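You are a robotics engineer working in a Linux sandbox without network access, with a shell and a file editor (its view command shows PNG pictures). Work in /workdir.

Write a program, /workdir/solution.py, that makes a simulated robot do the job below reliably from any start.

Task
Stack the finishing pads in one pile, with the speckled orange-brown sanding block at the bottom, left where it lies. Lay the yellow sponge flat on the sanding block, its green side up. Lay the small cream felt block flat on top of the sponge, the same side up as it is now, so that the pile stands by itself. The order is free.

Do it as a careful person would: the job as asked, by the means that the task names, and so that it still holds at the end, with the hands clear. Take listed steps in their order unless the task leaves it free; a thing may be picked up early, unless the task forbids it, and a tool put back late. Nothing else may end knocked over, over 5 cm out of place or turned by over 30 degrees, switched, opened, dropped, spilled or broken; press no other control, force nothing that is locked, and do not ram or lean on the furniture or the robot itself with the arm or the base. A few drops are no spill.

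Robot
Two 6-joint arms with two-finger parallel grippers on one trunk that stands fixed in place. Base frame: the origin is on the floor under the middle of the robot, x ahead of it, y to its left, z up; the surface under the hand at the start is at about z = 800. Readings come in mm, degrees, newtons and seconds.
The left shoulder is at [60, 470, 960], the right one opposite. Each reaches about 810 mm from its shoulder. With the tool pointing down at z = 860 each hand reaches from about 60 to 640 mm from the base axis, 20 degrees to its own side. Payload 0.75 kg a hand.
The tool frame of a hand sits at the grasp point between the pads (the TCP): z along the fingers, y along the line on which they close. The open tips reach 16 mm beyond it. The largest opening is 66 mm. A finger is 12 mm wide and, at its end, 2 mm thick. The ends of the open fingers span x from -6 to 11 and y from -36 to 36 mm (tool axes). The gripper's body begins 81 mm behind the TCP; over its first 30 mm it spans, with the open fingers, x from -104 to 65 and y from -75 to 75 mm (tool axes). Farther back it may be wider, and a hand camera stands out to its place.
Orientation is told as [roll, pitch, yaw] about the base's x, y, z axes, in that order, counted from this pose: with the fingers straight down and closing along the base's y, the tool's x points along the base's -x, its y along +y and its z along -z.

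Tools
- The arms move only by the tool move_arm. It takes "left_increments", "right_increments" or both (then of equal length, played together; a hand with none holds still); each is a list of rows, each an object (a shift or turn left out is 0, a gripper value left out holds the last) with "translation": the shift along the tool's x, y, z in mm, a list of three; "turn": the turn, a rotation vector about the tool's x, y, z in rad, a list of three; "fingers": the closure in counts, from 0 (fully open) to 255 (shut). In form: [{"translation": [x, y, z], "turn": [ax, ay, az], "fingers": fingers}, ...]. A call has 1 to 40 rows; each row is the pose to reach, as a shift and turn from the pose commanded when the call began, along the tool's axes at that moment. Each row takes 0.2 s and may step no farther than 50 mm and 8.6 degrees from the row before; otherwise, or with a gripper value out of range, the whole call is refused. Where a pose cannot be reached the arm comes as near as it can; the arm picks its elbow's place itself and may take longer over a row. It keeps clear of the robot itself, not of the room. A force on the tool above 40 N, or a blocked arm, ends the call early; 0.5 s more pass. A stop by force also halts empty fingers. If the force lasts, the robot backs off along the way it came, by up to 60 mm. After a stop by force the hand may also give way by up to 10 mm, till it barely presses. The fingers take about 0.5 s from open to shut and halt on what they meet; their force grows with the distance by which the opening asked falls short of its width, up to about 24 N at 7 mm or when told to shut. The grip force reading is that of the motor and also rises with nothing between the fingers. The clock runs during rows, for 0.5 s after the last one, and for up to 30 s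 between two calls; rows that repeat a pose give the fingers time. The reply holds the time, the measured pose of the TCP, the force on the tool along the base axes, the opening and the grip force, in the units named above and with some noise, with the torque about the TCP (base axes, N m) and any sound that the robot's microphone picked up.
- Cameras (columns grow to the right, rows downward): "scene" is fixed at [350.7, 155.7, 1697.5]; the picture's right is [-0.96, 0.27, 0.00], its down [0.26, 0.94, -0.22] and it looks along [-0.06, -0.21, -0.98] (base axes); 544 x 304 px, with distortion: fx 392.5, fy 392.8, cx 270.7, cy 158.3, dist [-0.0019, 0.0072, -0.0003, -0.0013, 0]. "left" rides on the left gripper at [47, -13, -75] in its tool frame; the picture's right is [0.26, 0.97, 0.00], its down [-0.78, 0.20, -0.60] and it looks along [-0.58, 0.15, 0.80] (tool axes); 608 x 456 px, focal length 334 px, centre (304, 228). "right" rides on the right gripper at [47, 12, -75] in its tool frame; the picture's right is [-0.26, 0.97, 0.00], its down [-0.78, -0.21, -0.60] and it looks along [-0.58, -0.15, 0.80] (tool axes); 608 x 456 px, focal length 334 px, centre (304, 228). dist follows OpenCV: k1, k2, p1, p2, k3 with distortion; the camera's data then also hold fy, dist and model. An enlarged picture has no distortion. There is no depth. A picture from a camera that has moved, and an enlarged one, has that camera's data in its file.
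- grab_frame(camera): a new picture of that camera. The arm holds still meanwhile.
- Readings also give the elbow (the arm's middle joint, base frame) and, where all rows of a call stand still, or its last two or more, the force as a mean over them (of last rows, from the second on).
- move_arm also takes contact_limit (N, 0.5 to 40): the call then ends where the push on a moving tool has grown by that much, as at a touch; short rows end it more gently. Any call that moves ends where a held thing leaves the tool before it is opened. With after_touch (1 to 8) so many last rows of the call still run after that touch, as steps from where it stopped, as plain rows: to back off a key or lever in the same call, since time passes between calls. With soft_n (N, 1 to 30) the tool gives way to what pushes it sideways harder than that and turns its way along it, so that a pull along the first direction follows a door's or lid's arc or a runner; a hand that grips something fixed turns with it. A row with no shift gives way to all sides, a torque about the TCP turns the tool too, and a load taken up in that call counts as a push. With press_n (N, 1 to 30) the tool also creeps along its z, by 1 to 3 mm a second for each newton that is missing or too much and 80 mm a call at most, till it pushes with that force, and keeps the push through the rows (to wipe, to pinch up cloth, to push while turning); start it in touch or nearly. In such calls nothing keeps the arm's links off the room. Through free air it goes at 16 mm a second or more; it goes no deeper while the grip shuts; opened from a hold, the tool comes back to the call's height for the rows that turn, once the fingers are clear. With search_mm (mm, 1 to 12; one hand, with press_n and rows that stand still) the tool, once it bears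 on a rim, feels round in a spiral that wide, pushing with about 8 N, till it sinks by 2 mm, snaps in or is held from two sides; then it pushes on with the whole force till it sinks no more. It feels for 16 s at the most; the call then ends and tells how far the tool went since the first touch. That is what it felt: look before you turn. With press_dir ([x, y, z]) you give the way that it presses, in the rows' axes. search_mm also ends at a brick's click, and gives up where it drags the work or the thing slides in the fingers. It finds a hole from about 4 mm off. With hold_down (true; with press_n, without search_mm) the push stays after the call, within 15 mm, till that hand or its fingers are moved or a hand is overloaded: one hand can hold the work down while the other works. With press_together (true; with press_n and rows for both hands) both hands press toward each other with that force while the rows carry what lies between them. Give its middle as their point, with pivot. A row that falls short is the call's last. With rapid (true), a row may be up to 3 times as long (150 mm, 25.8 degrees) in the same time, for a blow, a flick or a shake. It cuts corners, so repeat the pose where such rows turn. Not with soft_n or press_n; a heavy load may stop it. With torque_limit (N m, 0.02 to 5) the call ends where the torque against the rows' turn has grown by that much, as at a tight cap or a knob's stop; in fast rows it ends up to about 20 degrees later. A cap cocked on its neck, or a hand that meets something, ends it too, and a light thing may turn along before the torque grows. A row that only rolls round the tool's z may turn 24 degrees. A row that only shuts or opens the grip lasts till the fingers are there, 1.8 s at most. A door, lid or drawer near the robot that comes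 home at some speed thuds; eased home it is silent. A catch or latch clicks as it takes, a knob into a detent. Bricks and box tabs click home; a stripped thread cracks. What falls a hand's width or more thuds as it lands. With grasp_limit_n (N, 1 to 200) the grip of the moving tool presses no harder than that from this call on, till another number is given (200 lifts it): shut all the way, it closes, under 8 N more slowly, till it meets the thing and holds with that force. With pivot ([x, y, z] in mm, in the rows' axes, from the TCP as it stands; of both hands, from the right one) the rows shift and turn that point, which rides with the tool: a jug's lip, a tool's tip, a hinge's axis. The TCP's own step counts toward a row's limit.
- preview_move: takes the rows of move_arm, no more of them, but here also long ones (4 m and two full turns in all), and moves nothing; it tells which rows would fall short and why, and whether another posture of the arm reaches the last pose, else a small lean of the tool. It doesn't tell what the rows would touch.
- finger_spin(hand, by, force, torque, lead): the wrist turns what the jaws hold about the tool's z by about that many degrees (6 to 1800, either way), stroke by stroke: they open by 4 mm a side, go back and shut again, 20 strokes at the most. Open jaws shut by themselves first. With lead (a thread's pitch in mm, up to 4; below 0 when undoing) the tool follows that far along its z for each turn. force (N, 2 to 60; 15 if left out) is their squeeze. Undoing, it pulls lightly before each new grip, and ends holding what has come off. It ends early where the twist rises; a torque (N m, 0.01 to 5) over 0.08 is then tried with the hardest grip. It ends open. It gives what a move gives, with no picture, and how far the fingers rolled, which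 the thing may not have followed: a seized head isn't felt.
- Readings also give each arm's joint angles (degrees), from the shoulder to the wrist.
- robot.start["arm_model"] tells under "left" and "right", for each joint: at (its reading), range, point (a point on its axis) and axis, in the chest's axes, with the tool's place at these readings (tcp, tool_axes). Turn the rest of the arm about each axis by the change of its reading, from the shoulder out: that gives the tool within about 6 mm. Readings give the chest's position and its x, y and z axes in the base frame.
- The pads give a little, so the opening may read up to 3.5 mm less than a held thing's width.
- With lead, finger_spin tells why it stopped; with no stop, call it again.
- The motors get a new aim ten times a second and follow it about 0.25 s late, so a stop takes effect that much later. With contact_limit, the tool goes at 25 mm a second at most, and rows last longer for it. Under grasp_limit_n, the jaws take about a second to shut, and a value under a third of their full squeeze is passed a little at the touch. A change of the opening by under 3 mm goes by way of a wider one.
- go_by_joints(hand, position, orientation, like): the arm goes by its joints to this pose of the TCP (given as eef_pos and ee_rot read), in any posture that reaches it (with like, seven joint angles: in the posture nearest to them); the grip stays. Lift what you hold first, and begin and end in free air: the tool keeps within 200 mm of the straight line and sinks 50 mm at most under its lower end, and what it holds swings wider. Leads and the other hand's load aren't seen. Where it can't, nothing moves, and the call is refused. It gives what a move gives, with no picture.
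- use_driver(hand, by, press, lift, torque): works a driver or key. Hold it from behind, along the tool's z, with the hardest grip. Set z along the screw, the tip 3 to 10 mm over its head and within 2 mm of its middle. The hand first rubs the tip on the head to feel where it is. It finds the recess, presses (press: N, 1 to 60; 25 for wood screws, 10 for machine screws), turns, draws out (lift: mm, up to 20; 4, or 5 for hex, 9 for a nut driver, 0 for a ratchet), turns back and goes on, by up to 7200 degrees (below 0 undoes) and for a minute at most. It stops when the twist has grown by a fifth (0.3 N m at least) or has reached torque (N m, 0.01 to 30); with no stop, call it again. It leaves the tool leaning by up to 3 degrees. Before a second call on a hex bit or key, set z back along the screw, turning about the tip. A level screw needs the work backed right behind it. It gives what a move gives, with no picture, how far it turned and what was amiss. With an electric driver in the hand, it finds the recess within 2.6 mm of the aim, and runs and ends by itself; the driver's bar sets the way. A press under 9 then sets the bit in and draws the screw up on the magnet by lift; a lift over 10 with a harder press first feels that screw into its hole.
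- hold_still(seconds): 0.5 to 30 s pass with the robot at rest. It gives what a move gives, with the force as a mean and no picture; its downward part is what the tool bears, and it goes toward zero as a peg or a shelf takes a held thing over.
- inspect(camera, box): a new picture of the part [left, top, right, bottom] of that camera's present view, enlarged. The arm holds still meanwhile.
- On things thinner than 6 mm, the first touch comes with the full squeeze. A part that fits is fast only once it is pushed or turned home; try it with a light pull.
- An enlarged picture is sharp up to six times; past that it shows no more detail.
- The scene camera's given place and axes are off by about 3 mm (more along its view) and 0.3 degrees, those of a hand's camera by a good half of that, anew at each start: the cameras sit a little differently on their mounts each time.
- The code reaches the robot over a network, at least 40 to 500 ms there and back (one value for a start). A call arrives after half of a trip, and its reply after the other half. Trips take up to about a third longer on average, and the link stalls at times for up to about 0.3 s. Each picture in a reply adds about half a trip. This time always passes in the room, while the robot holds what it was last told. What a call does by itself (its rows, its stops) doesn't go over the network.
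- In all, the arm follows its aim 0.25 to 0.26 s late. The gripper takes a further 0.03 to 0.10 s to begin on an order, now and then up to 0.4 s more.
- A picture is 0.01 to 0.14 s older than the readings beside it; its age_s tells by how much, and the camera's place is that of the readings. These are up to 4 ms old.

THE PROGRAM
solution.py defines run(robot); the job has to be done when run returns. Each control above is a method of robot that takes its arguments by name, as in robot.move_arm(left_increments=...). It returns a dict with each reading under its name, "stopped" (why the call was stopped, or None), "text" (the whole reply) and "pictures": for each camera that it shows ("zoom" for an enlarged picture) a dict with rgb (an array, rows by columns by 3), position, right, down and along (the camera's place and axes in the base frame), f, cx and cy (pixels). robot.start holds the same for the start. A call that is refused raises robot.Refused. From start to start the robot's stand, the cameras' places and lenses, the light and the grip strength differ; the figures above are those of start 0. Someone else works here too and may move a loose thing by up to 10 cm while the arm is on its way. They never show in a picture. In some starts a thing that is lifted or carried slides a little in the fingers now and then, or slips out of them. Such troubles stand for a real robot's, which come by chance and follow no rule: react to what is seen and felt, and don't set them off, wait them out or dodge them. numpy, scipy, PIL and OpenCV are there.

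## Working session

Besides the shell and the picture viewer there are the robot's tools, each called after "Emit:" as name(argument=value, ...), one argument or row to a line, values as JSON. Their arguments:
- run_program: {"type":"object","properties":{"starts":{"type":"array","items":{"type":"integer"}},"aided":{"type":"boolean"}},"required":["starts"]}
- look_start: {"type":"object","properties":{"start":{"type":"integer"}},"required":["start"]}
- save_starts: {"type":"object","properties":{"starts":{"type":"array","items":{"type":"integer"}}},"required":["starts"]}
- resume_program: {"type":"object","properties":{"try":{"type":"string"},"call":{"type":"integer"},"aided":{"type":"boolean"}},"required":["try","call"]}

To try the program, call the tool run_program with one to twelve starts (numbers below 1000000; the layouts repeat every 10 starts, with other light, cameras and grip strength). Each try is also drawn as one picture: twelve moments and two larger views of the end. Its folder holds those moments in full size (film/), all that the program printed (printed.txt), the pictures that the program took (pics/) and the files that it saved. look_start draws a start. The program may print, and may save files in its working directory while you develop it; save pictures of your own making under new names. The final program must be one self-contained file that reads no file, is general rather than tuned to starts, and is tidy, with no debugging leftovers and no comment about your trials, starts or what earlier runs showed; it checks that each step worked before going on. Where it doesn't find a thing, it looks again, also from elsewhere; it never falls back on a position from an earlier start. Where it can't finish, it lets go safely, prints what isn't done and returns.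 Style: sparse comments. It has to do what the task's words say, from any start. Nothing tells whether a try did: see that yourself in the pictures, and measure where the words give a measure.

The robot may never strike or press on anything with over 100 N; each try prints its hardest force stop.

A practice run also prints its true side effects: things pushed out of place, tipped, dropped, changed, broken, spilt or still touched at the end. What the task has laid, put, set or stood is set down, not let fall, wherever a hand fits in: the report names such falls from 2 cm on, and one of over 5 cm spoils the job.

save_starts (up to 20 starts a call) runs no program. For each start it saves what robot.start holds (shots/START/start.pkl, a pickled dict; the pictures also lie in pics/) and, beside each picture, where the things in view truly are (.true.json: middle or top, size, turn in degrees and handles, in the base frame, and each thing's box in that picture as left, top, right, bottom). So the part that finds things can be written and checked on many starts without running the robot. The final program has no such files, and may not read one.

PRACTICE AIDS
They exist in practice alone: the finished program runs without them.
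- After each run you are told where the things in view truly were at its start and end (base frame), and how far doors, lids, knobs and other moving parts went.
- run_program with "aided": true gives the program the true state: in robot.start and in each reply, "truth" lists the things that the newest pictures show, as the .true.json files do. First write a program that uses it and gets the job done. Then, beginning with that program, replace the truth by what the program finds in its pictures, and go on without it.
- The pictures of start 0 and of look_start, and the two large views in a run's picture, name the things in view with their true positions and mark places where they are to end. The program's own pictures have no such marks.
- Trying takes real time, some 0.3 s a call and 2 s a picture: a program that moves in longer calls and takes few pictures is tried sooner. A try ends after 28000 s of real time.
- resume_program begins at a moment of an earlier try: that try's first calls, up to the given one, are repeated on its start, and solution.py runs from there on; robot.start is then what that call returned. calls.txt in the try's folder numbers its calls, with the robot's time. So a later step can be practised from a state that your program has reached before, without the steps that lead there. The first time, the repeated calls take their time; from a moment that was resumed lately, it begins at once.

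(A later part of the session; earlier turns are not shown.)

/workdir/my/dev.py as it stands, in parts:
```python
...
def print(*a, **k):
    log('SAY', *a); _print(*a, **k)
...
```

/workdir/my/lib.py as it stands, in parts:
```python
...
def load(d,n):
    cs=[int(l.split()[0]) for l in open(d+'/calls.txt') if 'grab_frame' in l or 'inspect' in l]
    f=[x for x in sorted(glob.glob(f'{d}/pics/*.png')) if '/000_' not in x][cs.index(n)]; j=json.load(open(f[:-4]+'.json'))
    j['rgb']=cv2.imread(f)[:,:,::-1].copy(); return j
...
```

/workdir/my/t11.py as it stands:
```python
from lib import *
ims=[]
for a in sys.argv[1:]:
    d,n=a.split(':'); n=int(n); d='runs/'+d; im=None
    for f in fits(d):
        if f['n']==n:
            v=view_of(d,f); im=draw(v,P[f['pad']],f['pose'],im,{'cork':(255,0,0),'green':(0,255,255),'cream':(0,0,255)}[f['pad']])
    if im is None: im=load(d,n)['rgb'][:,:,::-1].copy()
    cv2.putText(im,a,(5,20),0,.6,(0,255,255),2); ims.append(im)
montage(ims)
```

View /workdir/runs/017_start5/film.png

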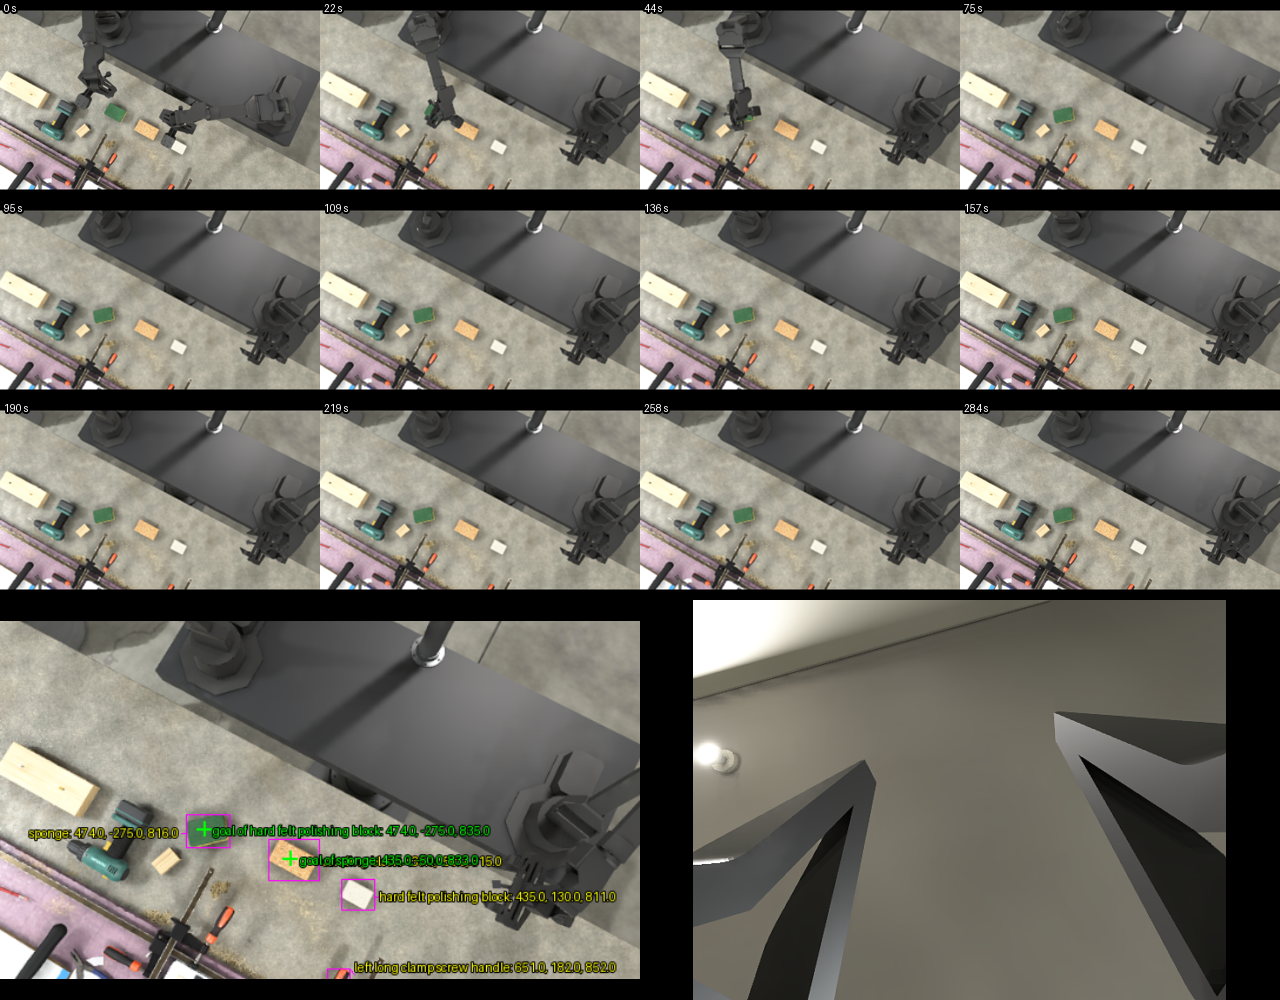

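```bash
cd /workdir && sed -n 20,32p runs/017_start5/calls.txt | cut -c1-600; ls runs/017_start5; cat my/lib.py; python3 - <<'E'
import pickle, numpy as np
np.set_printoptions(suppress=True, precision=1, linewidth=200)
M=pickle.load(open('runs/017_start5/moves.pkl','rb'))
for m in M:
    if 19<m['n']<34: print(m['n'],m['hand'],'before',np.degrees(m['before']),'cmd0',np.degrees(m['cmd0']),'cmd',np.degrees(m['cmd']),'act',np.degrees(m['act']))
s=pickle.load(open('shots/5/start.pkl','rb')); print(s['arm_model']['right'])
E
```

```text
20 41.9 s move_arm
21 43.9 s move_arm
22 45.9 s move_arm
23 47.8 s move_arm
24 56.5 s move_arm
25 58.4 s move_arm
26 61.3 s move_arm
27 61.4 s grab_frame
28 68.0 s move_arm
29 68.1 s grab_frame
30 74.9 s move_arm
31 75.0 s grab_frame
32 80.7 s move_arm
calls.txt
film
film.png
fits.pkl
moves.pkl
out.txt
pics
printed.txt
solution.py
import sys,pickle,glob,json; sys.path.insert(0,'/workdir/my')
from sol import *
np.set_printoptions(suppress=True,precision=1,linewidth=200)
P={'cork':BLOCK,'green':SPONGE,'cream':FELT}
def load(d,n):
    cs=[int(l.split()[0]) for l in open(d+'/calls.txt') if 'grab_frame' in l or 'inspect' in l]
    f=[x for x in sorted(glob.glob(f'{d}/pics/*.png')) if '/000_' not in x][cs.index(n)]; j=json.load(open(f[:-4]+'.json'))
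    j['rgb']=cv2.imread(f)[:,:,::-1].copy(); return j
def view_of(d,f):
    v=View(load(d,f['n'])); v.pose=f['cam']; v.free=np.unpackbits(f['free'])[:v.free.size].reshape(v.free.shape).astype(np.float32); return v
def fits(d): return pickle.load(open(d+'/fits.pkl','rb'))
def draw(v,pad,T,im=None,col=(0,0,255)):
    im=v.rgb[:,:,::-1].copy() if im is None else im
    pts,_=outline(v,T,pad.layer,70)
    for u in v.project(apply(T,pts)): cv2.circle(im,tuple(int(round(x)) for x in u),1,col,-1)
    return im
def montage(ims,n=3,size=(486,365)):
    ims=[cv2.resize(i,size,interpolation=cv2.INTER_AREA) for i in ims]
    while len(ims)%n: ims.append(ims[0]*0)
    cv2.imwrite('/workdir/my/a.png',np.vstack([np.hstack(ims[i:i+n]) for i in range(0,len(ims),n)]))
21 right before [ 29.8  33.7  91.3 -30.7  59.9 -84.2] cmd0 [ 29.7  34.1  91.1 -30.9  59.8 -84. ] cmd [ 27.6  34.5  90.1 -31.1  59.3 -86.3] act [ 27.7  34.   90.4 -30.7  59.6 -86.4]
22 right before [ 27.7  34.   90.4 -30.7  59.6 -86.4] cmd0 [ 27.6  34.5  90.1 -31.1  59.3 -86.3] cmd [ 27.5  28.6  88.6 -29.4  64.2 -89.3] act [ 27.4  30.2  88.9 -29.2  64.1 -89.7]
23 right before [ 27.4  30.2  88.9 -29.2  64.1 -89.7] cmd0 [ 27.5  28.6  88.6 -29.4  64.2 -89.3] cmd [ 27.4  23.   83.2 -27.4  73.9 -95. ] act [ 27.4  24.6  83.7 -27.2  73.8 -95. ]
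25 right before [ 27.4  24.6  83.7 -27.2  73.8 -95. ] cmd0 [ 27.4  23.   83.2 -27.4  73.9 -95. ] cmd [  14.8  -27.9  129.3   17.6   68.8 -175. ] act [  14.6  -27.1  128.7   17.9   69.  -175. ]
26 right before [  14.6  -27.1  128.7   17.9   69.  -175. ] cmd0 [  14.8  -27.9  129.3   17.6   68.8 -175. ] cmd [  44.6   31.6   74.    18.7   53.3 -174.1] act [  17.6  -23.7  127.6   18.8   66.  -175. ]
28 right before [  17.7  -23.8  127.7   18.8   65.9 -175. ] cmd0 [  44.6   31.6   74.    18.7   53.3 -174.1] cmd [  45.1   30.5   69.4   17.6   58.2 -174.1] act [  18.2  -24.1  121.8   18.3   71.3 -175. ]
30 right before [  18.2  -24.1  121.8   18.4   71.2 -175. ] cmd0 [  45.1   30.5   69.4   17.6   58.2 -174.1] cmd [  15.2  -27.1  128.5   17.5   67.8 -174.1] act [ -86.2  -34.   109.     7.2  116.6 -175. ]
33 right before [ -86.3  -34.   109.     7.2  116.6 -175. ] cmd0 [  15.2  -27.1  128.5   17.5   67.8 -174.1] cmd [  46.1   33.2   73.5   19.2   51.7 -174.1] act [ -98.3  -10.6   90.5    5.8  113.1 -175. ]
{'at': [30.16, 1.53, 0.0, 90.96, 0.11, 88.22, 30.0], 'range': [[-175.0, 175.0], [-104.0, 70.0], [0.0, 0.0], [2.0, 178.0], [-175.0, 175.0], [-105.0, 126.0], [-175.0, 175.0]], 'point': [[60.0, -470.0, -48.1], [60.0, -470.0, 0.0], [60.0, -470.0, 0.0], [118.4, -436.1, 298.3], [291.2, -335.7, 289.6], [377.5, -285.5, 285.3], [376.3, -286.0, 180.5]], 'axis': [[0.0, 0.0, 1.0], [-0.5024, 0.8647, 0.0], [0.0, 0.0, 0.0], [-0.5024, 0.8647, 0.0], [0.8638, 0.5019, -0.0434], [-0.5023, 0.8647, 0.002], [-0.0117, -0.0045, -0.9999]], 'slides': [False, False, False, False, False, False, False], 'tcp': [375.3, -286.4, 85.6], 'tool_axes': [[-0.9999, -0.0019, 0.0109], [-0.002, 1.0, -0.0045], [-0.0109, -0.0045, -0.9999]]}
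```

```bash
cd /workdir && cut -c1-170 runs/017_start1/out.txt | sed -n 18,75p; python3 my/t11.py $(grep grab runs/017_start1/calls.txt | awk '$1>22 && $1<52 {printf "017_start1:%s ", $1}' | cut -d' ' -f1-9)
```

```text
 19  33.2 in_hand  green m1.00 s0.36 c1.00 at [ 484. -231.  838.] d [-0.5  0.4 -0.9] [-0.2 -0.8  0.3] err [-0. -1. -2.]
 20  36.4       truth sponge [485.0, -119.0, 857.0]   [868, 870, 846, 844]
 20  36.4 INJECT drop
 21  38.2       truth sponge [483.0, -126.0, 837.0]   [826, 848, 847, 825]
 24  41.0 in_hand  green m0.42 s0.67 c0.79 at [482. -98. 852.] d [ 8.1  2.4 -4.6] [ -0.8 -28.9   1.6] err [-1. 28. 15.]
 27  47.6    miss right release [0.7 0.9 1.9] [-0.1 -0.3  0. ] stretch 543
 27  47.6 SAY Trying again: injected drop.
 30  53.2 search   cream m1.00 s1.00 c1.00 at [488. 130. 811.] d [ 0.  -0.5 -0. ] [-0.   0.   0.3] err [ 3.  0. -0.]
 30  53.2 search   cork  m0.94 s0.70 c1.00 at [489. -47. 815.] d [-1.7 -2.5  0. ] [-0. -0.  1.] err [4. 3. 0.]
 30  53.2 plan right 28 50 [ 449. -228.  816.] yaw -90 stretch 483
 32  65.6 find_near green m1.00 s1.00 c1.00 at [ 484. -124.  833.] d [ 2.5 -0.1 16.7] [ 2.  29.5 -5.7] err [ 1.  2. -4.]
 34  70.7    miss right travel [-2.  11.2 33.8] [ -31.1   14.2 -118.9] stretch 603
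 35  70.7 find_near green m0.97 s0.49 c1.00 at [ 482. -125.  834.] d [ 0.1 -1.5  1.3] [ 0.4 -0.1  0.1] err [-1.  1. -3.]
 35  70.7 plan right 28 50 [ 489. -228.  816.] yaw 90 stretch 481
 38  85.6    miss right travel [ -4.1  -2.6 -11.7] [-10.4 -50.1 -19.4] stretch 470
 39  85.6 find_near green m1.00 s0.49 c1.00 at [ 483. -126.  833.] d [-1.4 -0.9  0.2] [-0.6 -1.3  0.4] err [ 0. -0. -4.]
 40  88.3    miss right travel [ 17.9 -34.9  31.3] [   3.5 -107.5   -8.6] stretch 605
 41  88.3 find_near green m0.00 s0.00 c0.00 at [ 483. -126.  833.] d [0. 0. 0.] [-0.  0. -0.] err [ 0. -0. -4.]
 41  88.3 find_near green m0.00 s0.00 c0.00 at [ 483. -130.  840.] d [-0.  0.  0.] [-0. -0.  0.] err [ 0. -4.  3.]
 41  88.3 find_near green m0.00 s0.00 c0.00 at [ 483. -130.  840.] d [-0. -0. -0.] [ 0.  0. -0.] err [ 0. -4.  3.]
 41  88.3 find_near green m0.00 s0.00 c0.00 at [ 483. -130.  840.] d [0. 0. 0.] [-0.  0. -0.] err [ 0. -4.  3.]
 41  88.3 find_near green m0.00 s0.00 c0.00 at [ 483. -130.  840.] d [0. 0. 0.] [-0.  0.  0.] err [ 0. -4.  3.]
 42  97.9       truth sponge [484.0, -126.0, 836.0]   [825, 848, 847, 825]
 42  97.9    miss right travel [175.6 -66.6  65.7] [ 20.9 -86.5 -81.4] stretch 581
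 43  97.9 find_near green m0.00 s0.00 c0.00 at [ 483. -126.  833.] d [0. 0. 0.] [-0.  0. -0.] err [-1. -0. -3.]
 43  97.9 find_near green m0.00 s0.00 c0.00 at [ 483. -130.  840.] d [-0.  0.  0.] [-0. -0.  0.] err [-1. -4.  4.]
 43  97.9 find_near green m0.00 s0.00 c0.00 at [ 483. -130.  840.] d [-0. -0. -0.] [ 0.  0. -0.] err [-1. -4.  4.]
 43  97.9 find_near green m0.00 s0.00 c0.00 at [ 483. -130.  840.] d [0. 0. 0.] [-0.  0. -0.] err [-1. -4.  4.]
 43  97.9 find_near green m0.00 s0.00 c0.00 at [ 483. -130.  840.] d [0. 0. 0.] [-0.  0.  0.] err [-1. -4.  4.]
 43  97.9 SAY Trying again: the sponge is not where it was.
 44 107.1    miss right travel [210.  -23.6 149.8] [-37.  -82.6 -79.1] stretch 368
 45 107.1 search   cream m1.00 s1.00 c1.00 at [488. 130. 811.] d [ 0.1 -0.5 -0. ] [-0.   0.   0.3] err [ 3.  0. -0.]
 45 107.1 search   cream m0.79 s0.68 c0.97 at [ 650. -499.  811.] d [-1.1  1.4 -0. ] [ 0.  -0.  -7.5] err [ 165. -629.   -0.]
 45 107.1 search   cork  m0.93 s1.00 c1.00 at [489. -46. 815.] d [-0.9 -2.4 -0. ] [-0.  0.  1.] err [ 4.  4. -0.]
 47 114.3    miss right travel [143.7 121.7 155.5] [ 48.3 113.5 108.5] stretch 282
 53 131.6    miss right travel [-90.  149.3 187.4] [34.7 -9.2 33.3] stretch 499
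 56 136.4    miss right travel [-90.5 149.2 187. ] [34.8 -9.3 33.2] stretch 499
 60 144.7    miss right travel [-226.7   99.7  209.2] [ 40.4 -42.2  11.2] stretch 498
 62 146.8    miss right travel [-272.7  -83.7  210.4] [ 35.4 -36.9  24.6] stretch 499
 64 148.9    miss right travel [-325.7  169.8  211.7] [ 45.9 -47.   -1.7] stretch 499
 65 148.9 SAY Trying again: the sponge is not in sight.
 66 151.1    miss right travel [-92.2 148.8 190.1] [36.1 -9.6 32.6] stretch 501
 67 151.1 search   cream m1.00 s1.00 c1.00 at [488. 130. 811.] d [ 0.1 -0.5 -0. ] [-0.   0.   0.3] err [ 3.  0. -0.]
 67 151.1 search   cork  m0.93 s1.00 c1.00 at [489. -46. 815.] d [-0.9 -2.3 -0. ] [-0.  0.  1.] err [ 4.  4. -0.]
 68 155.8    miss right travel [-91.7 148.8 191.5] [36.2 -9.4 32.6] stretch 501
 71 160.6    miss right travel [-90.7 149.1 191. ] [36.2 -9.5 32.6] stretch 502
 74 165.5    miss right travel [-90.1 149.7 191.2] [36.5 -9.3 32.6] stretch 502
 78 173.8    miss right travel [-224.9  101.3  213.4] [ 42.4 -42.7  11.3] stretch 503
 80 176.0    miss right travel [-269.9  -82.1  214.3] [ 37.4 -37.   24.7] stretch 503
 82 178.2    miss right travel [-321.7  171.1  215.5] [ 47.4 -47.5  -1.4] stretch 504
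 83 178.2 SAY Trying again: the sponge is not in sight.
 84 180.3    miss right travel [-87.9 150.3 194. ] [37.7 -9.5 32.4] stretch 505
 85 180.3 search   cream m1.00 s1.00 c1.00 at [488. 130. 811.] d [ 0.  -0.5 -0. ] [-0.   0.   0.3] err [ 3.  0. -0.]
 85 180.3 search   cork  m0.93 s1.00 c1.00 at [489. -46. 815.] d [-0.8 -2.3 -0. ] [-0.   0.   1.1] err [ 4.  4. -0.]
 86 185.0    miss right travel [-86.6 150.6 194.9] [38.  -9.5 32.4] stretch 507
 89 189.7    miss right travel [-85.8 151.5 195. ] [38.2 -9.4 32.4] stretch 507
 92 194.4    miss right travel [-84.1 151.8 194.7] [38.5 -9.3 32.5] stretch 507
 96 202.6    miss right travel [-219.7  102.5  218.1] [ 44.4 -42.7  11.4] stretch 508
```

View /workdir/my/a.png

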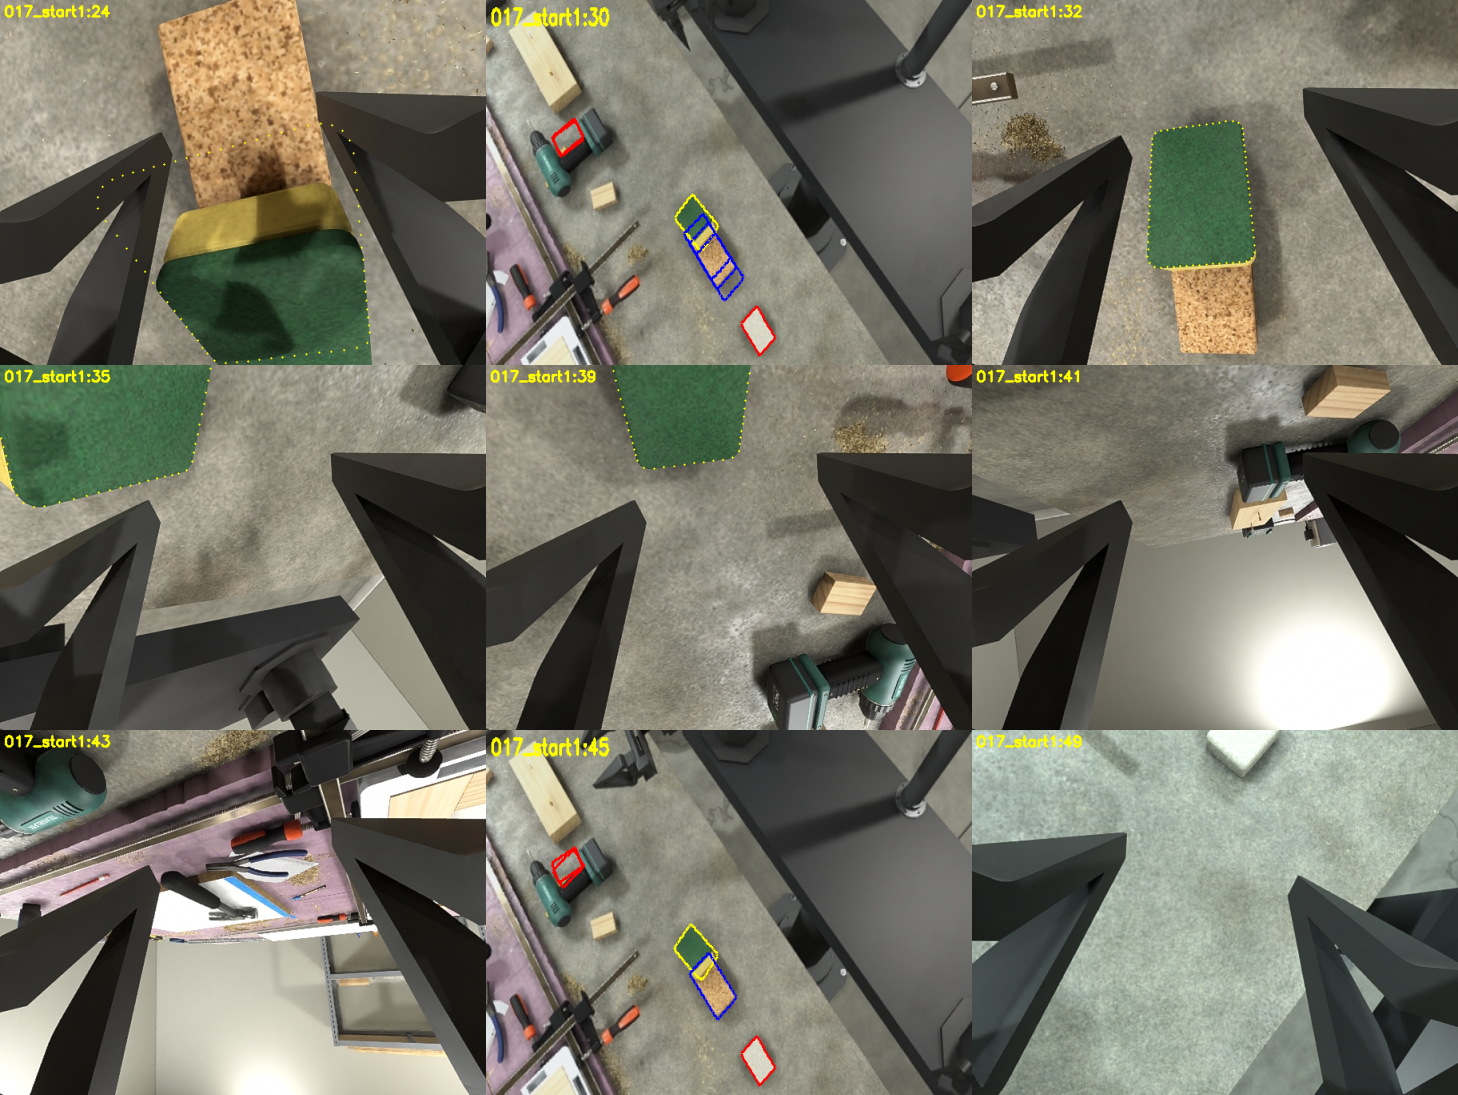

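```bash
cd /workdir && python3 - <<'E'
import pickle, numpy as np
np.set_printoptions(suppress=True, precision=1, linewidth=200)
M=pickle.load(open('runs/017_start1/moves.pkl','rb'))
for m in M:
    if 26<m['n']<44: print(m['n'],m['hand'],'before',np.degrees(m['before']),'cmd0',np.degrees(m['cmd0']),'cmd',np.degrees(m['cmd']),'act',np.degrees(m['act']))
s=pickle.load(open('shots/5/start.pkl','rb')); print([k for k in s]); print(s['text'][:1500])
E
for s in 0 2 7 17 4; do echo == $s; grep -E "plan|SAY|INJECT|PILE|miss .* travel" runs/017_start$s/out.txt | cut -c1-170; done
```

```text
27 right before [ 36.6  43.5  67.1  32.   53.9 111.9] cmd0 [ 36.9  43.9  66.6  31.7  54.  112.3] cmd [ 36.9  38.8  64.2  30.   58.3 115.4] act [ 36.8  41.1  63.9  29.7  58.7 115.8]
28 right before [ 36.8  41.1  63.9  29.7  58.7 115.8] cmd0 [ 36.9  38.8  64.2  30.   58.3 115.4] cmd [ 36.9  37.   60.3  28.3  63.2 118.7] act [ 36.8  39.1  60.6  28.5  63.2 118.5]
29 right before [ 36.8  39.1  60.6  28.5  63.2 118.5] cmd0 [ 36.9  37.   60.3  28.3  63.2 118.7] cmd [ 11.7 -24.7 127.1  20.7  73.7  98.2] act [ 11.6 -24.2 126.9  21.3  73.4  98.1]
31 right before [ 11.6 -24.2 126.9  21.3  73.4  98.1] cmd0 [ 11.7 -24.7 127.1  20.7  73.7  98.2] cmd [ 45.7  70.    2.  -30.  126.  175. ] act [ 46.   70.    2.  -30.7 126.  175. ]
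34 right before [ 45.7  70.    2.  -30.2 126.  175. ] cmd0 [ 45.7  70.    2.  -30.  126.  175. ] cmd [ 14.6  61.1  20.2 103.3 113.2 165. ] act [ 43.6  70.    2.  -23.4 126.  175. ]
38 right before [ 43.7  70.    2.  -23.4 125.7 175. ] cmd0 [ 14.6  61.1  20.2 103.3 113.2 165. ] cmd [ 15.8  70.    2.   86.3 118.2 175. ] act [ 34.9  70.    2.   13.1 126.  132.8]
40 right before [ 37.2  70.    2.   -6.7 126.  110.6] cmd0 [ 16.   70.    2.   86.5 119.  175. ] cmd [ 16.   59.7  18.9  83.4 112.7 165.8] act [ 45.9  67.9  14.  -45.7 122.1 109.9]
42 right before [ 46.   66.6  16.5 -45.2 121.2 111. ] cmd0 [ 16.   59.7  18.9  83.4 112.7 165.8] cmd [16.1 30.4 95.8 72.8 59.  63.6] act [ 30.8  45.4  44.  -33.6  66.5  50.1]
['stopped', 'text', 't', 'left_eef_pos', 'left_ee_rot', 'left_ft_force', 'left_moment', 'left_width', 'left_grip_force', 'left_joint angles', 'left_elbow', 'right_eef_pos', 'right_ee_rot', 'right_ft_force', 'right_moment', 'right_width', 'right_grip_force', 'right_joint angles', 'right_elbow', 'chest position', 'chest axes', 'pictures', 'arm_model']
t: 0.0
left_eef_pos: [347.6, 65.0, 981.7]
left_ee_rot: [0.6, 0.5, -0.1]
left_ft_force: [0.6, -0.2, -0.3]
left_moment: [0.07, -0.01, -0.03]
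left_width: 66.0
left_grip_force: 0.1
left_joint angles: [54.6, 29.6, 0.0, 62.4, 0.1, 88.9, 54.4]
left_elbow: [179.5, 306.3, 1191.0]
right_eef_pos: [375.3, -286.3, 1045.4]
right_ee_rot: [-0.3, 0.6, 0.1]
right_ft_force: [-0.1, -1.4, -0.4]
right_moment: [0.05, -0.08, -0.02]
right_width: 65.7
right_grip_force: 0.0
right_joint angles: [30.2, 1.5, 0.0, 91.0, 0.1, 88.2, 30.0]
right_elbow: [118.5, -437.7, 1254.3]
chest position: [-0.0, 0.1, 960.1]
chest axes: [[1.0, 0.0, 0.0], [0.0, 1.0, 0.0], [0.0, 0.0, 1.0]]
== 0
  3   9.7 plan right 33 50 [428.   4. 846.] yaw 90 stretch 568
 20  36.8 INJECT drop
 29  51.9 SAY Trying again: injected drop.
 32  57.1 plan right 28 50 [428.   4. 846.] yaw 90 stretch 573
 58  96.0 PILE green [-9.1 -4.8 31. ] tilt 0.0 true [-8. -7. 31.]
 60  99.8 plan left 25 8 [419.  -1. 873.] yaw -84 stretch 541
 86 136.8 PILE green [-8.2 -9.1 31. ] tilt 0.0 true [-8. -7. 31.]
 86 136.8 PILE cream [ 1.3  0.7 27. ] tilt 0.0 true [ 0. -1. 27.]
 88 140.6 SAY The pile stands.
== 2
  3   9.7 plan right 28 50 [429. -48. 846.] yaw 90 stretch 544
 29  48.2 PILE green [ 1.3  1.6 31. ] tilt 0.0 true [ 1.  0. 31.]
 31  51.6 plan left 30 4 [430. -47. 873.] yaw -90 stretch 569
 48  77.5 INJECT drop
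 54  85.4 SAY Trying again: injected drop.
 58  96.1 PILE green [ 1.3  1.4 31. ] tilt 0.0 true [ 1.  0. 31.]
 60  99.5 plan left 30 4 [430. -47. 873.] yaw -90 stretch 563
 86 134.5 PILE green [ 2.1 -2.2 31. ] tilt 0.0 true [ 1.  0. 31.]
 86 134.5 PILE cream [ 0.7  1.9 27. ] tilt 0.0 true [ 1.  0. 27.]
 88 138.7 SAY The pile stands.
== 7
  3   9.7 plan right 33 50 [485. -48. 846.] yaw 90 stretch 572
 29  49.7 PILE green [ 0.2  1.9 31. ] tilt 0.0 true [ 0.  0. 31.]
 31  53.3 plan left 35 -8 [485. -46. 873.] yaw -82 stretch 573
 48  80.2 INJECT drop
 54  88.1 SAY Trying again: injected drop.
 58  99.8 PILE green [ 0.1  2.3 31. ] tilt 0.0 true [ 0.  0. 31.]
 60 103.4 plan left 35 -8 [485. -46. 873.] yaw -90 stretch 573
 86 139.7 PILE green [-0.7 -1.4 31. ] tilt 0.0 true [ 0.  0. 31.]
 86 139.7 PILE cream [-1.7  1.  27. ] tilt 0.0 true [-1.  0. 27.]
 88 144.0 SAY The pile stands.
== 17
  3  10.0 plan right 33 50 [491. -55. 846.] yaw 89 stretch 571
 25  50.9 SAY Trying again: the sponge is not in the fingers.
 28  56.9 plan right 33 50 [491. -55. 846.] yaw 89 stretch 579
 54 103.5 PILE green [ 2.7  3.6 31. ] tilt 0.0 true [ 3.  1. 31.]
 56 107.6 plan left 35 -8 [494. -52. 873.] yaw -74 stretch 573
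 74 139.4 INJECT hit
 82 151.4 PILE green [ 5.1 -5.9 31. ] tilt 0.0 true [ 5. -4. 31.]
 82 151.4 PILE cream [ 0.4  7.5 27. ] tilt 0.0 true [ 0.  6. 27.]
 84 156.3 SAY The pile stands.
== 4
  3   9.7 plan right 33 50 [484. -52. 846.] yaw 90 stretch 568
 29  50.5 PILE green [ 1.4  2.3 31. ] tilt 0.0 true [ 1.  0. 31.]
 31  54.2 plan left 25 8 [453. 168. 811.] yaw 170 stretch 574
 50  88.3 INJECT moved
 52  95.7 plan left 35 -8 [485. -50. 873.] yaw -82 stretch 587
 58 104.7 SAY Trying again: the felt block has been moved.
 62 117.0 PILE green [ 1.4  2.3 31. ] tilt 0.0 true [ 1.  0. 31.]
 64 120.8 plan left 25 8 [444. 198. 811.] yaw 120 stretch 538
 88 171.4 PILE green [ 1.3  2.2 31. ] tilt 0.0 true [ 1.  0. 31.]
 90 175.1 plan left 35 -8 [485. -50. 873.] yaw -74 stretch 584
116 215.0 PILE green [ 1.1 -0.9 31. ] tilt 0.0 true [ 1.  0. 31.]
116 215.0 PILE cream [ 4.6  1.9 27. ] tilt 0.0 true [ 4.  1. 27.]
118 219.5 SAY The pile stands.
```

```bash
cd /workdir && cut -c1-170 runs/017_start17/out.txt | sed -n 5,45p; python3 my/t11.py $(grep grab runs/017_start17/calls.txt | awk '$1>12 && $1<29 {printf "017_start17:%s ", $1}' | cut -d' ' -f1-9)
```

```text
  5  18.0 find_near cork  m1.00 s1.00 c1.00 at [483. -53. 812.] d [ 2.4  8.2 -2.8] [2.6 1.4 0.7] err [-2. -3. -3.]
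  5  18.0    twist [-2.5  1.4 -0.8] shift [ 3.7  0.5 -1.5] 1.00
  7  20.1 find_near cork  m1.00 s1.00 c1.00 at [486. -49. 811.] d [ 0.6  2.3 -0.8] [-0.7  0.   0.1] err [ 1.  1. -4.]
  7  20.1    twist [-2.   1.5 -0.3] shift [ 3.7  0.5 -1.5] 1.00
  9  23.4 find_near green m1.00 s1.00 c1.00 at [ 483. -230.  808.] d [ 2.6  5.3 -8. ] [-1.7  1.2 -0.2] err [-2. -0. -8.]
  9  23.4    twist [-0.5  2.7  0.4] shift [ 3.7  0.5 -1.5] 1.00
 11  25.6 find_near green m1.00 s1.00 c1.00 at [ 481. -227.  810.] d [ 0.6 -0.8  1.6] [ 0.1 -0.3  0.4] err [-4.  3. -6.]
 11  25.6    twist [-0.8  2.4  0.7] shift [ 3.7  0.5 -1.5] 1.00
 13  28.9 approach green m1.00 s0.69 c1.00 at [ 481. -228.  809.] d [-1.1  0.  -0.4] [-0.1 -0.3  0. ] err [-4.  2. -7.]
 15  31.4 approach green m1.00 s0.49 c1.00 at [ 481. -228.  811.] d [0.3 0.  1.1] [-0.   0.1  0.2] err [-4.  2. -5.]
 17  36.3       truth sponge [484.0, -231.0, 816.0]   [829, 804, 830, 829]
 18  38.8       truth sponge [486.0, -230.0, 828.0]   [827, 830, 830, 827]
 19  38.8 in_hand  green m0.93 s0.54 c1.00 at [ 481. -228.  822.] d [ -0.8   0.4 -13. ] [ -0.3 -15.6   0.1] err [-5.  2. -6.]
 20  43.5       truth sponge [483.0, -211.0, 816.0]   [829, 829, 829, 829]
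 20  43.5    miss right carry [-2.4 -1.1 -4.5] [ 0.3 -0.5 -0.3] stretch 586
 21  43.5 in_hand  green m0.00 s0.54 c0.01 at [483. -75. 850.] d [0. 0. 0.] [-0.  0. -0.] err [  0. 136.  34.]
 22  43.5 in_hand  green m0.00 s0.54 c0.01 at [483. -75. 850.] d [0. 0. 0.] [ 0.  0. -0.] err [  0. 136.  34.]
 25  50.9    miss right release [-1.8 -1.4  4.3] [-0.5  0.5 -0.1] stretch 598
 25  50.9 SAY Trying again: the sponge is not in the fingers.
 26  52.7    miss right park [-9.1 -8.2  0.9] [ 0.   0.  -0.1] stretch 597
 28  56.9 search   cream m1.00 s1.00 c1.00 at [491. 123. 811.] d [-0.2 -0.3 -0. ] [-0.   0.   0.3] err [ 6. -7. -0.]
 28  56.9 search   green m1.00 s1.00 c1.00 at [ 487. -216.  816.] d [ 0.5  0.5 -0. ] [-0. -0. -1.] err [ 4. -5. -0.]
 28  56.9 search   cork  m1.00 s1.00 c1.00 at [491. -55. 815.] d [ 0.  -0.5  0. ] [-0.  -0.  -0.9] err [ 6. -5.  0.]
 28  56.9 plan right 33 50 [491. -55. 846.] yaw 89 stretch 579
 30  65.1 find_near cork  m1.00 s1.00 c1.00 at [487. -50. 812.] d [ 5.   4.3 -2.9] [ 1.1 -0.  -0.2] err [ 2. -0. -3.]
 30  65.1    twist [-2.8  1.4 -1.1] shift [ 3.7  0.5 -1.5] 1.00
 32  67.2 find_near cork  m0.99 s1.00 c1.00 at [486. -49. 811.] d [ 1.1  2.8 -1.1] [-0.8  0.2  0.1] err [ 1.  1. -4.]
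 32  67.2    twist [-2.2  1.6 -0.6] shift [ 3.7  0.5 -1.5] 1.00
 34  70.3 find_near green m1.00 s1.00 c1.00 at [ 483. -212.  808.] d [ 4.4  3.9 -8. ] [-2.2  1.1 -0.2] err [-0. -1. -8.]
 34  70.3    twist [-0.2  2.7  0.4] shift [ 3.7  0.5 -1.5] 1.00
 36  72.6 find_near green m1.00 s1.00 c1.00 at [ 479. -208.  810.] d [ 0.9 -0.6  1.6] [-0.  -0.3  0.4] err [-4.  3. -6.]
 36  72.6    twist [-0.4  2.4  0.8] shift [ 3.7  0.5 -1.5] 1.00
 38  75.8 approach green m1.00 s0.69 c1.00 at [ 479. -210.  809.] d [-1.4 -0.3 -0.5] [-0.  -0.3  0. ] err [-4.  1. -7.]
 40  78.5 approach green m0.99 s0.50 c1.00 at [ 479. -209.  811.] d [0.8 0.  1.3] [-0.   0.1  0.3] err [-4.  2. -5.]
 42  83.5       truth sponge [483.0, -212.0, 817.0]   [829, 804, 830, 829]
 43  85.3       truth sponge [483.0, -212.0, 839.0]   [850, 828, 827, 849]
 44  85.3 in_hand  green m0.98 s0.38 c1.00 at [ 479. -210.  833.] d [-1.2  0.7 -2.2] [-0.2 -1.3 -0.3] err [-4.  2. -6.]
 45  89.4       truth sponge [488.0, -75.0, 858.0]   [868, 870, 848, 845]
 45  89.4    miss right carry [-0.4 -0.4 -2.1] [ 0.2 -0.4 -0. ] stretch 555
 46  89.4 in_hand  green m1.00 s0.38 c1.00 at [486. -74. 852.] d [-0.2 -0.  -0.1] [-0.  -0.3  0. ] err [-2.  0. -6.]
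 46  89.4 aim      cork  m1.00 s0.34 c1.00 at [485. -49. 811.] d [ 0.4  0.8 -0.3] [-0.   0.1  0.7] err [-0.  1. -4.]
```

View /workdir/my/a.png

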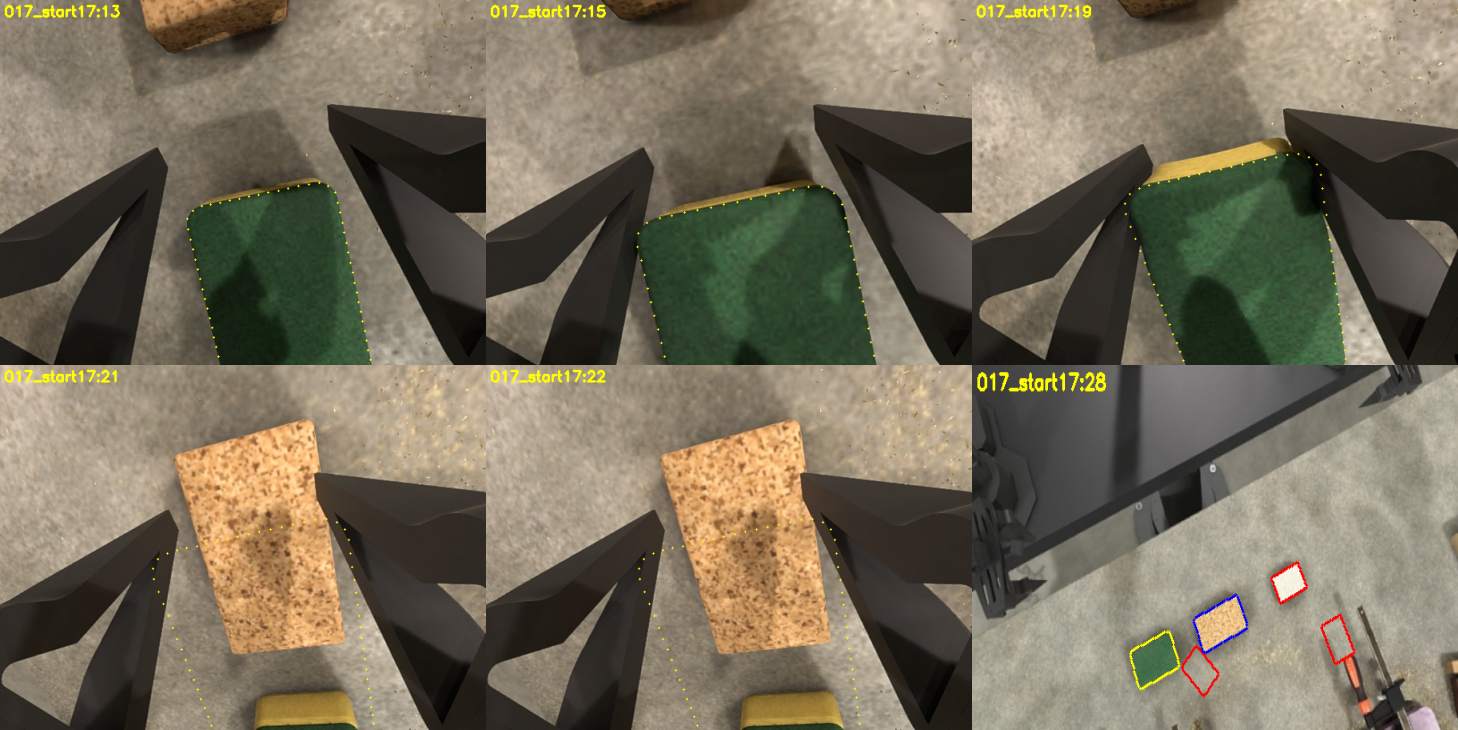

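```bash
cd /workdir && for d in runs/01[3-7]_*; do [ -f $d/out.txt ] && echo $d $(grep "plan" $d/out.txt | head -1 | awk '{print $5}') $(grep -E "in_hand +green|inspect_hand +green|still_held +green" $d/out.txt | head -3 | sed -E 's/.* d (\[[^]]*\] \[[^]]*\]).*/\1 |/'); done; grep -n "truth sponge" runs/017_start17/out.txt | head -3
```

```text
runs/014_start1 33 [-0.1 0.4 -1.3] [-0.2 -0.7 0.3] | [-0.2 0. -0.2] [-0.1 0. -0. ] | [-0. -0. 0.] [-0.1 0.1 -0. ] |
runs/014_start5 28 [ 0.3 -0.7 -1.7] [-0. -1.7 -0.1] | [-0. 0. -0.1] [ 0.1 0.2 -0. ] | [ 0. 0. -0.] [ 0.1 0. -0. ] |
runs/014_start6 33 [ 0.3 -0.2 -2.7] [-0.1 -1.4 -0.1] | [-0.2 -0. -0.1] [-0. 0.2 -0. ] | [-0. -0. 0.] [-0. 0. -0.] |
runs/015_start10 33 [-0.8 0.8 -1.5] [-0.2 -0.3 1.1] | [-0.2 0. -0. ] [-0.1 0. 0. ] | [ 0. -0. 0.] [-0.1 -0. -0. ] |
runs/015_start11 33 [ 0.4 -0. -1. ] [-0.1 -0.3 -0. ] | [-0.3 -0.3 -7.3] [ -0.2 -10.2 0.1] | [ 0.2 0. -0.2] [ 0.2 -0.6 0.1] |
runs/015_start12 28 [ -0. 0.3 -13. ] [ 0.1 -16.7 -0. ] | [-0.1 0.1 -1.4] [ 0.4 -1.4 -0.1] | [-0.1 0. -0. ] [ 0.2 0.1 -0. ] |
runs/015_start13 33 [-0.8 0.1 -1.2] [-0.1 -0.4 -0.2] | [-0.2 0. -0.1] [-0.1 0.3 -0. ] | [-0. -0. 0.] [-0. 0.1 -0. ] |
runs/015_start14 33 [-0.2 0.3 -1.4] [-0.1 -0.1 -0.1] | [-0.3 -0. -0.2] [-0.1 0.2 0. ] | [-0. -0. 0.] [-0.1 -0. -0. ] |
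runs/015_start15 28 [-0.3 0.9 -2. ] [-0.1 -1.3 0.7] | [-0. 0. -0.1] [ 0. 0.2 -0. ] | [0. 0. 0.] [ 0.1 -0. -0. ] |
runs/015_start16 33 [ 0.2 -0.5 -1.5] [-0.1 -0.2 -0.2] | [-0.2 -0. -0.1] [-0.1 -0. 0. ] | [ 0. -0. 0.] [-0.1 -0. -0. ] |
runs/015_start7 33 [-0.3 0.2 -2.3] [-0.2 -1.5 1.2] | [-0.2 0. -0.2] [-0.1 -0. 0.1] | [ 0. -0. 0.] [-0.1 0. -0. ] |
runs/015_start8 28 [-0.2 0.3 -1.5] [-0. -1.1 0.5] | [-0.1 0. -0.2] [ 0.1 0.2 -0. ] | [ 0. -0. 0.] [ 0.1 0. -0. ] |
runs/015_start9 33 [-3.4 1.7 -0.7] [-0.1 -0.8 -0.5] | [-0.2 0. -0. ] [-0.1 -0.1 0. ] | [ 0. -0. 0.] [-0. 0. -0.] |
runs/016_start100 33 [-0.5 0. -2.2] [-0.2 -0.4 0. ] | [-0.2 -0. -0. ] [-0.1 -0.1 -0. ] | [-0. 0. 0.] [-0.1 0. 0. ] |
runs/016_start101 33 [-0.3 0.7 -1.8] [-0.1 0.1 0.2] | [-0.3 -0. -0.1] [-0.1 0.3 0. ] | [-0. -0. -0.] [-0.1 0. -0. ] |
runs/016_start102 28 [-1.8 1.5 -2.4] [-0.1 -1.7 1.1] | [ 0.1 -0. -0.2] [ 0.1 -0.1 0.1] | [-0. 0. 0.] [ 0.1 0. -0.1] |
runs/016_start103 33 [ 0.2 0.1 -0.9] [-0.1 0. -0. ] | [-0.2 0. -0.1] [-0.1 0.1 0. ] | [ 0. -0. 0.] [-0. 0. -0.] |
runs/016_start104 33 [ 0. 0.7 -0.9] [-0.2 -0.3 0.2] | [-0.2 -0. -0.3] [-0.1 0. 0.1] | [0.1 0. 0.2] [-0. -0.6 0.1] |
runs/016_start105 28 [ 0.5 0.7 -1.6] [-0. -0.8 0.9] | [-0. 0. -0.1] [0.1 0.1 0. ] | [0. 0. 0.] [ 0.1 0. -0. ] |
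runs/016_start106 33 [-1.3 1.2 -3.4] [-0.3 -2.4 1. ] | [-0.1 0. -0.1] [-0. -0.4 0. ] | [-0. -0. 0.] [-0. 0.1 0. ] |
runs/016_start107 33 [ 0. -0.2 -1.6] [-0.1 -0.5 -0. ] | [-0.3 0. -0.2] [-0.1 0.1 0. ] | [-0. -0. 0.] [-0.1 0.1 -0. ] |
runs/016_start108 28 [-0.2 0.5 -1.5] [-0.1 -1.1 0.4] | [-0.1 0. -0.1] [ 0. 0.3 -0.1] | [ 0. -0. 0.] [ 0. -0.1 -0. ] |
runs/016_start109 33 [-0.4 -0.3 -1.8] [-0.1 -0.6 0.2] | [-0.2 0. -0. ] [-0. -0.1 0. ] | [ 0. -0. 0.] [-0. -0. -0.] |
runs/017_start0 33 [-0.3 0.1 -1.4] [-0.2 -0.4 1. ] | [ -0.7 -1.3 -12.3] [-0.6 0.4 -1.4] | [ -0.5 0.4 -11.7] [ -0.2 -14.7 0.1] |
runs/017_start1 33 [-0.5 0.4 -0.9] [-0.2 -0.8 0.3] | [ 8.1 2.4 -4.6] [ -0.8 -28.9 1.6] |
runs/017_start17 33 [ -0.8 0.4 -13. ] [ -0.3 -15.6 0.1] | [0. 0. 0.] [-0. 0. -0.] | [0. 0. 0.] [ 0. 0. -0.] |
runs/017_start2 28 [-0.3 0.3 -1.9] [-0.1 -1.2 0.4] | [-0. 0. -0.1] [0. 0.1 0. ] | [-0. 0. 0.] [ 0. 0.1 -0. ] |
runs/017_start3 33 [ 0.1 0.5 -0.5] [-0. 0.3 -0.1] | [-0.2 -0. -0. ] [-0. 0. 0.1] | [ 0. -0. 0.1] [-0. 0.1 -0. ] |
runs/017_start4 33 [-0.8 0.6 -1.6] [-0.2 -0.3 -0.1] | [-0.2 -0. -0.1] [-0.1 0.2 0. ] | [-0. -0. 0.] [-0.1 -0. -0. ] |
runs/017_start5 28 [ 0.2 0.3 -1.7] [-0. -1. 0.1] | [ 0.1 -0.1 -0.2] [ 0.1 -0.1 0.6] |
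runs/017_start6 33 [ 0.3 0.3 -1.6] [ 0. -1.4 0.2] | [ 0. 0. -0.1] [ 0.1 -0. 0. ] | [ 0. 0. -0.] [ 0.1 -0. -0. ] |
runs/017_start7 33 [-2.6 1. -4.2] [-0.2 -4.1 -0.8] | [ 0. -0. -0.2] [-0. -0.2 -0. ] | [-0. 0. 0.] [ 0. 0.1 -0. ] |
runs/017_start8 28 [-0.3 0.2 -1.6] [-0. -1.4 0.4] | [-0. -0. -0.2] [0.1 0.1 0. ] | [-0. 0. -0.] [ 0.1 0.1 -0. ] |
15: 17  36.3       truth sponge [484.0, -231.0, 816.0]   [829, 804, 830, 829]
16: 18  38.8       truth sponge [486.0, -230.0, 828.0]   [827, 830, 830, 827]
18: 20  43.5       truth sponge [483.0, -211.0, 816.0]   [829, 829, 829, 829]
```

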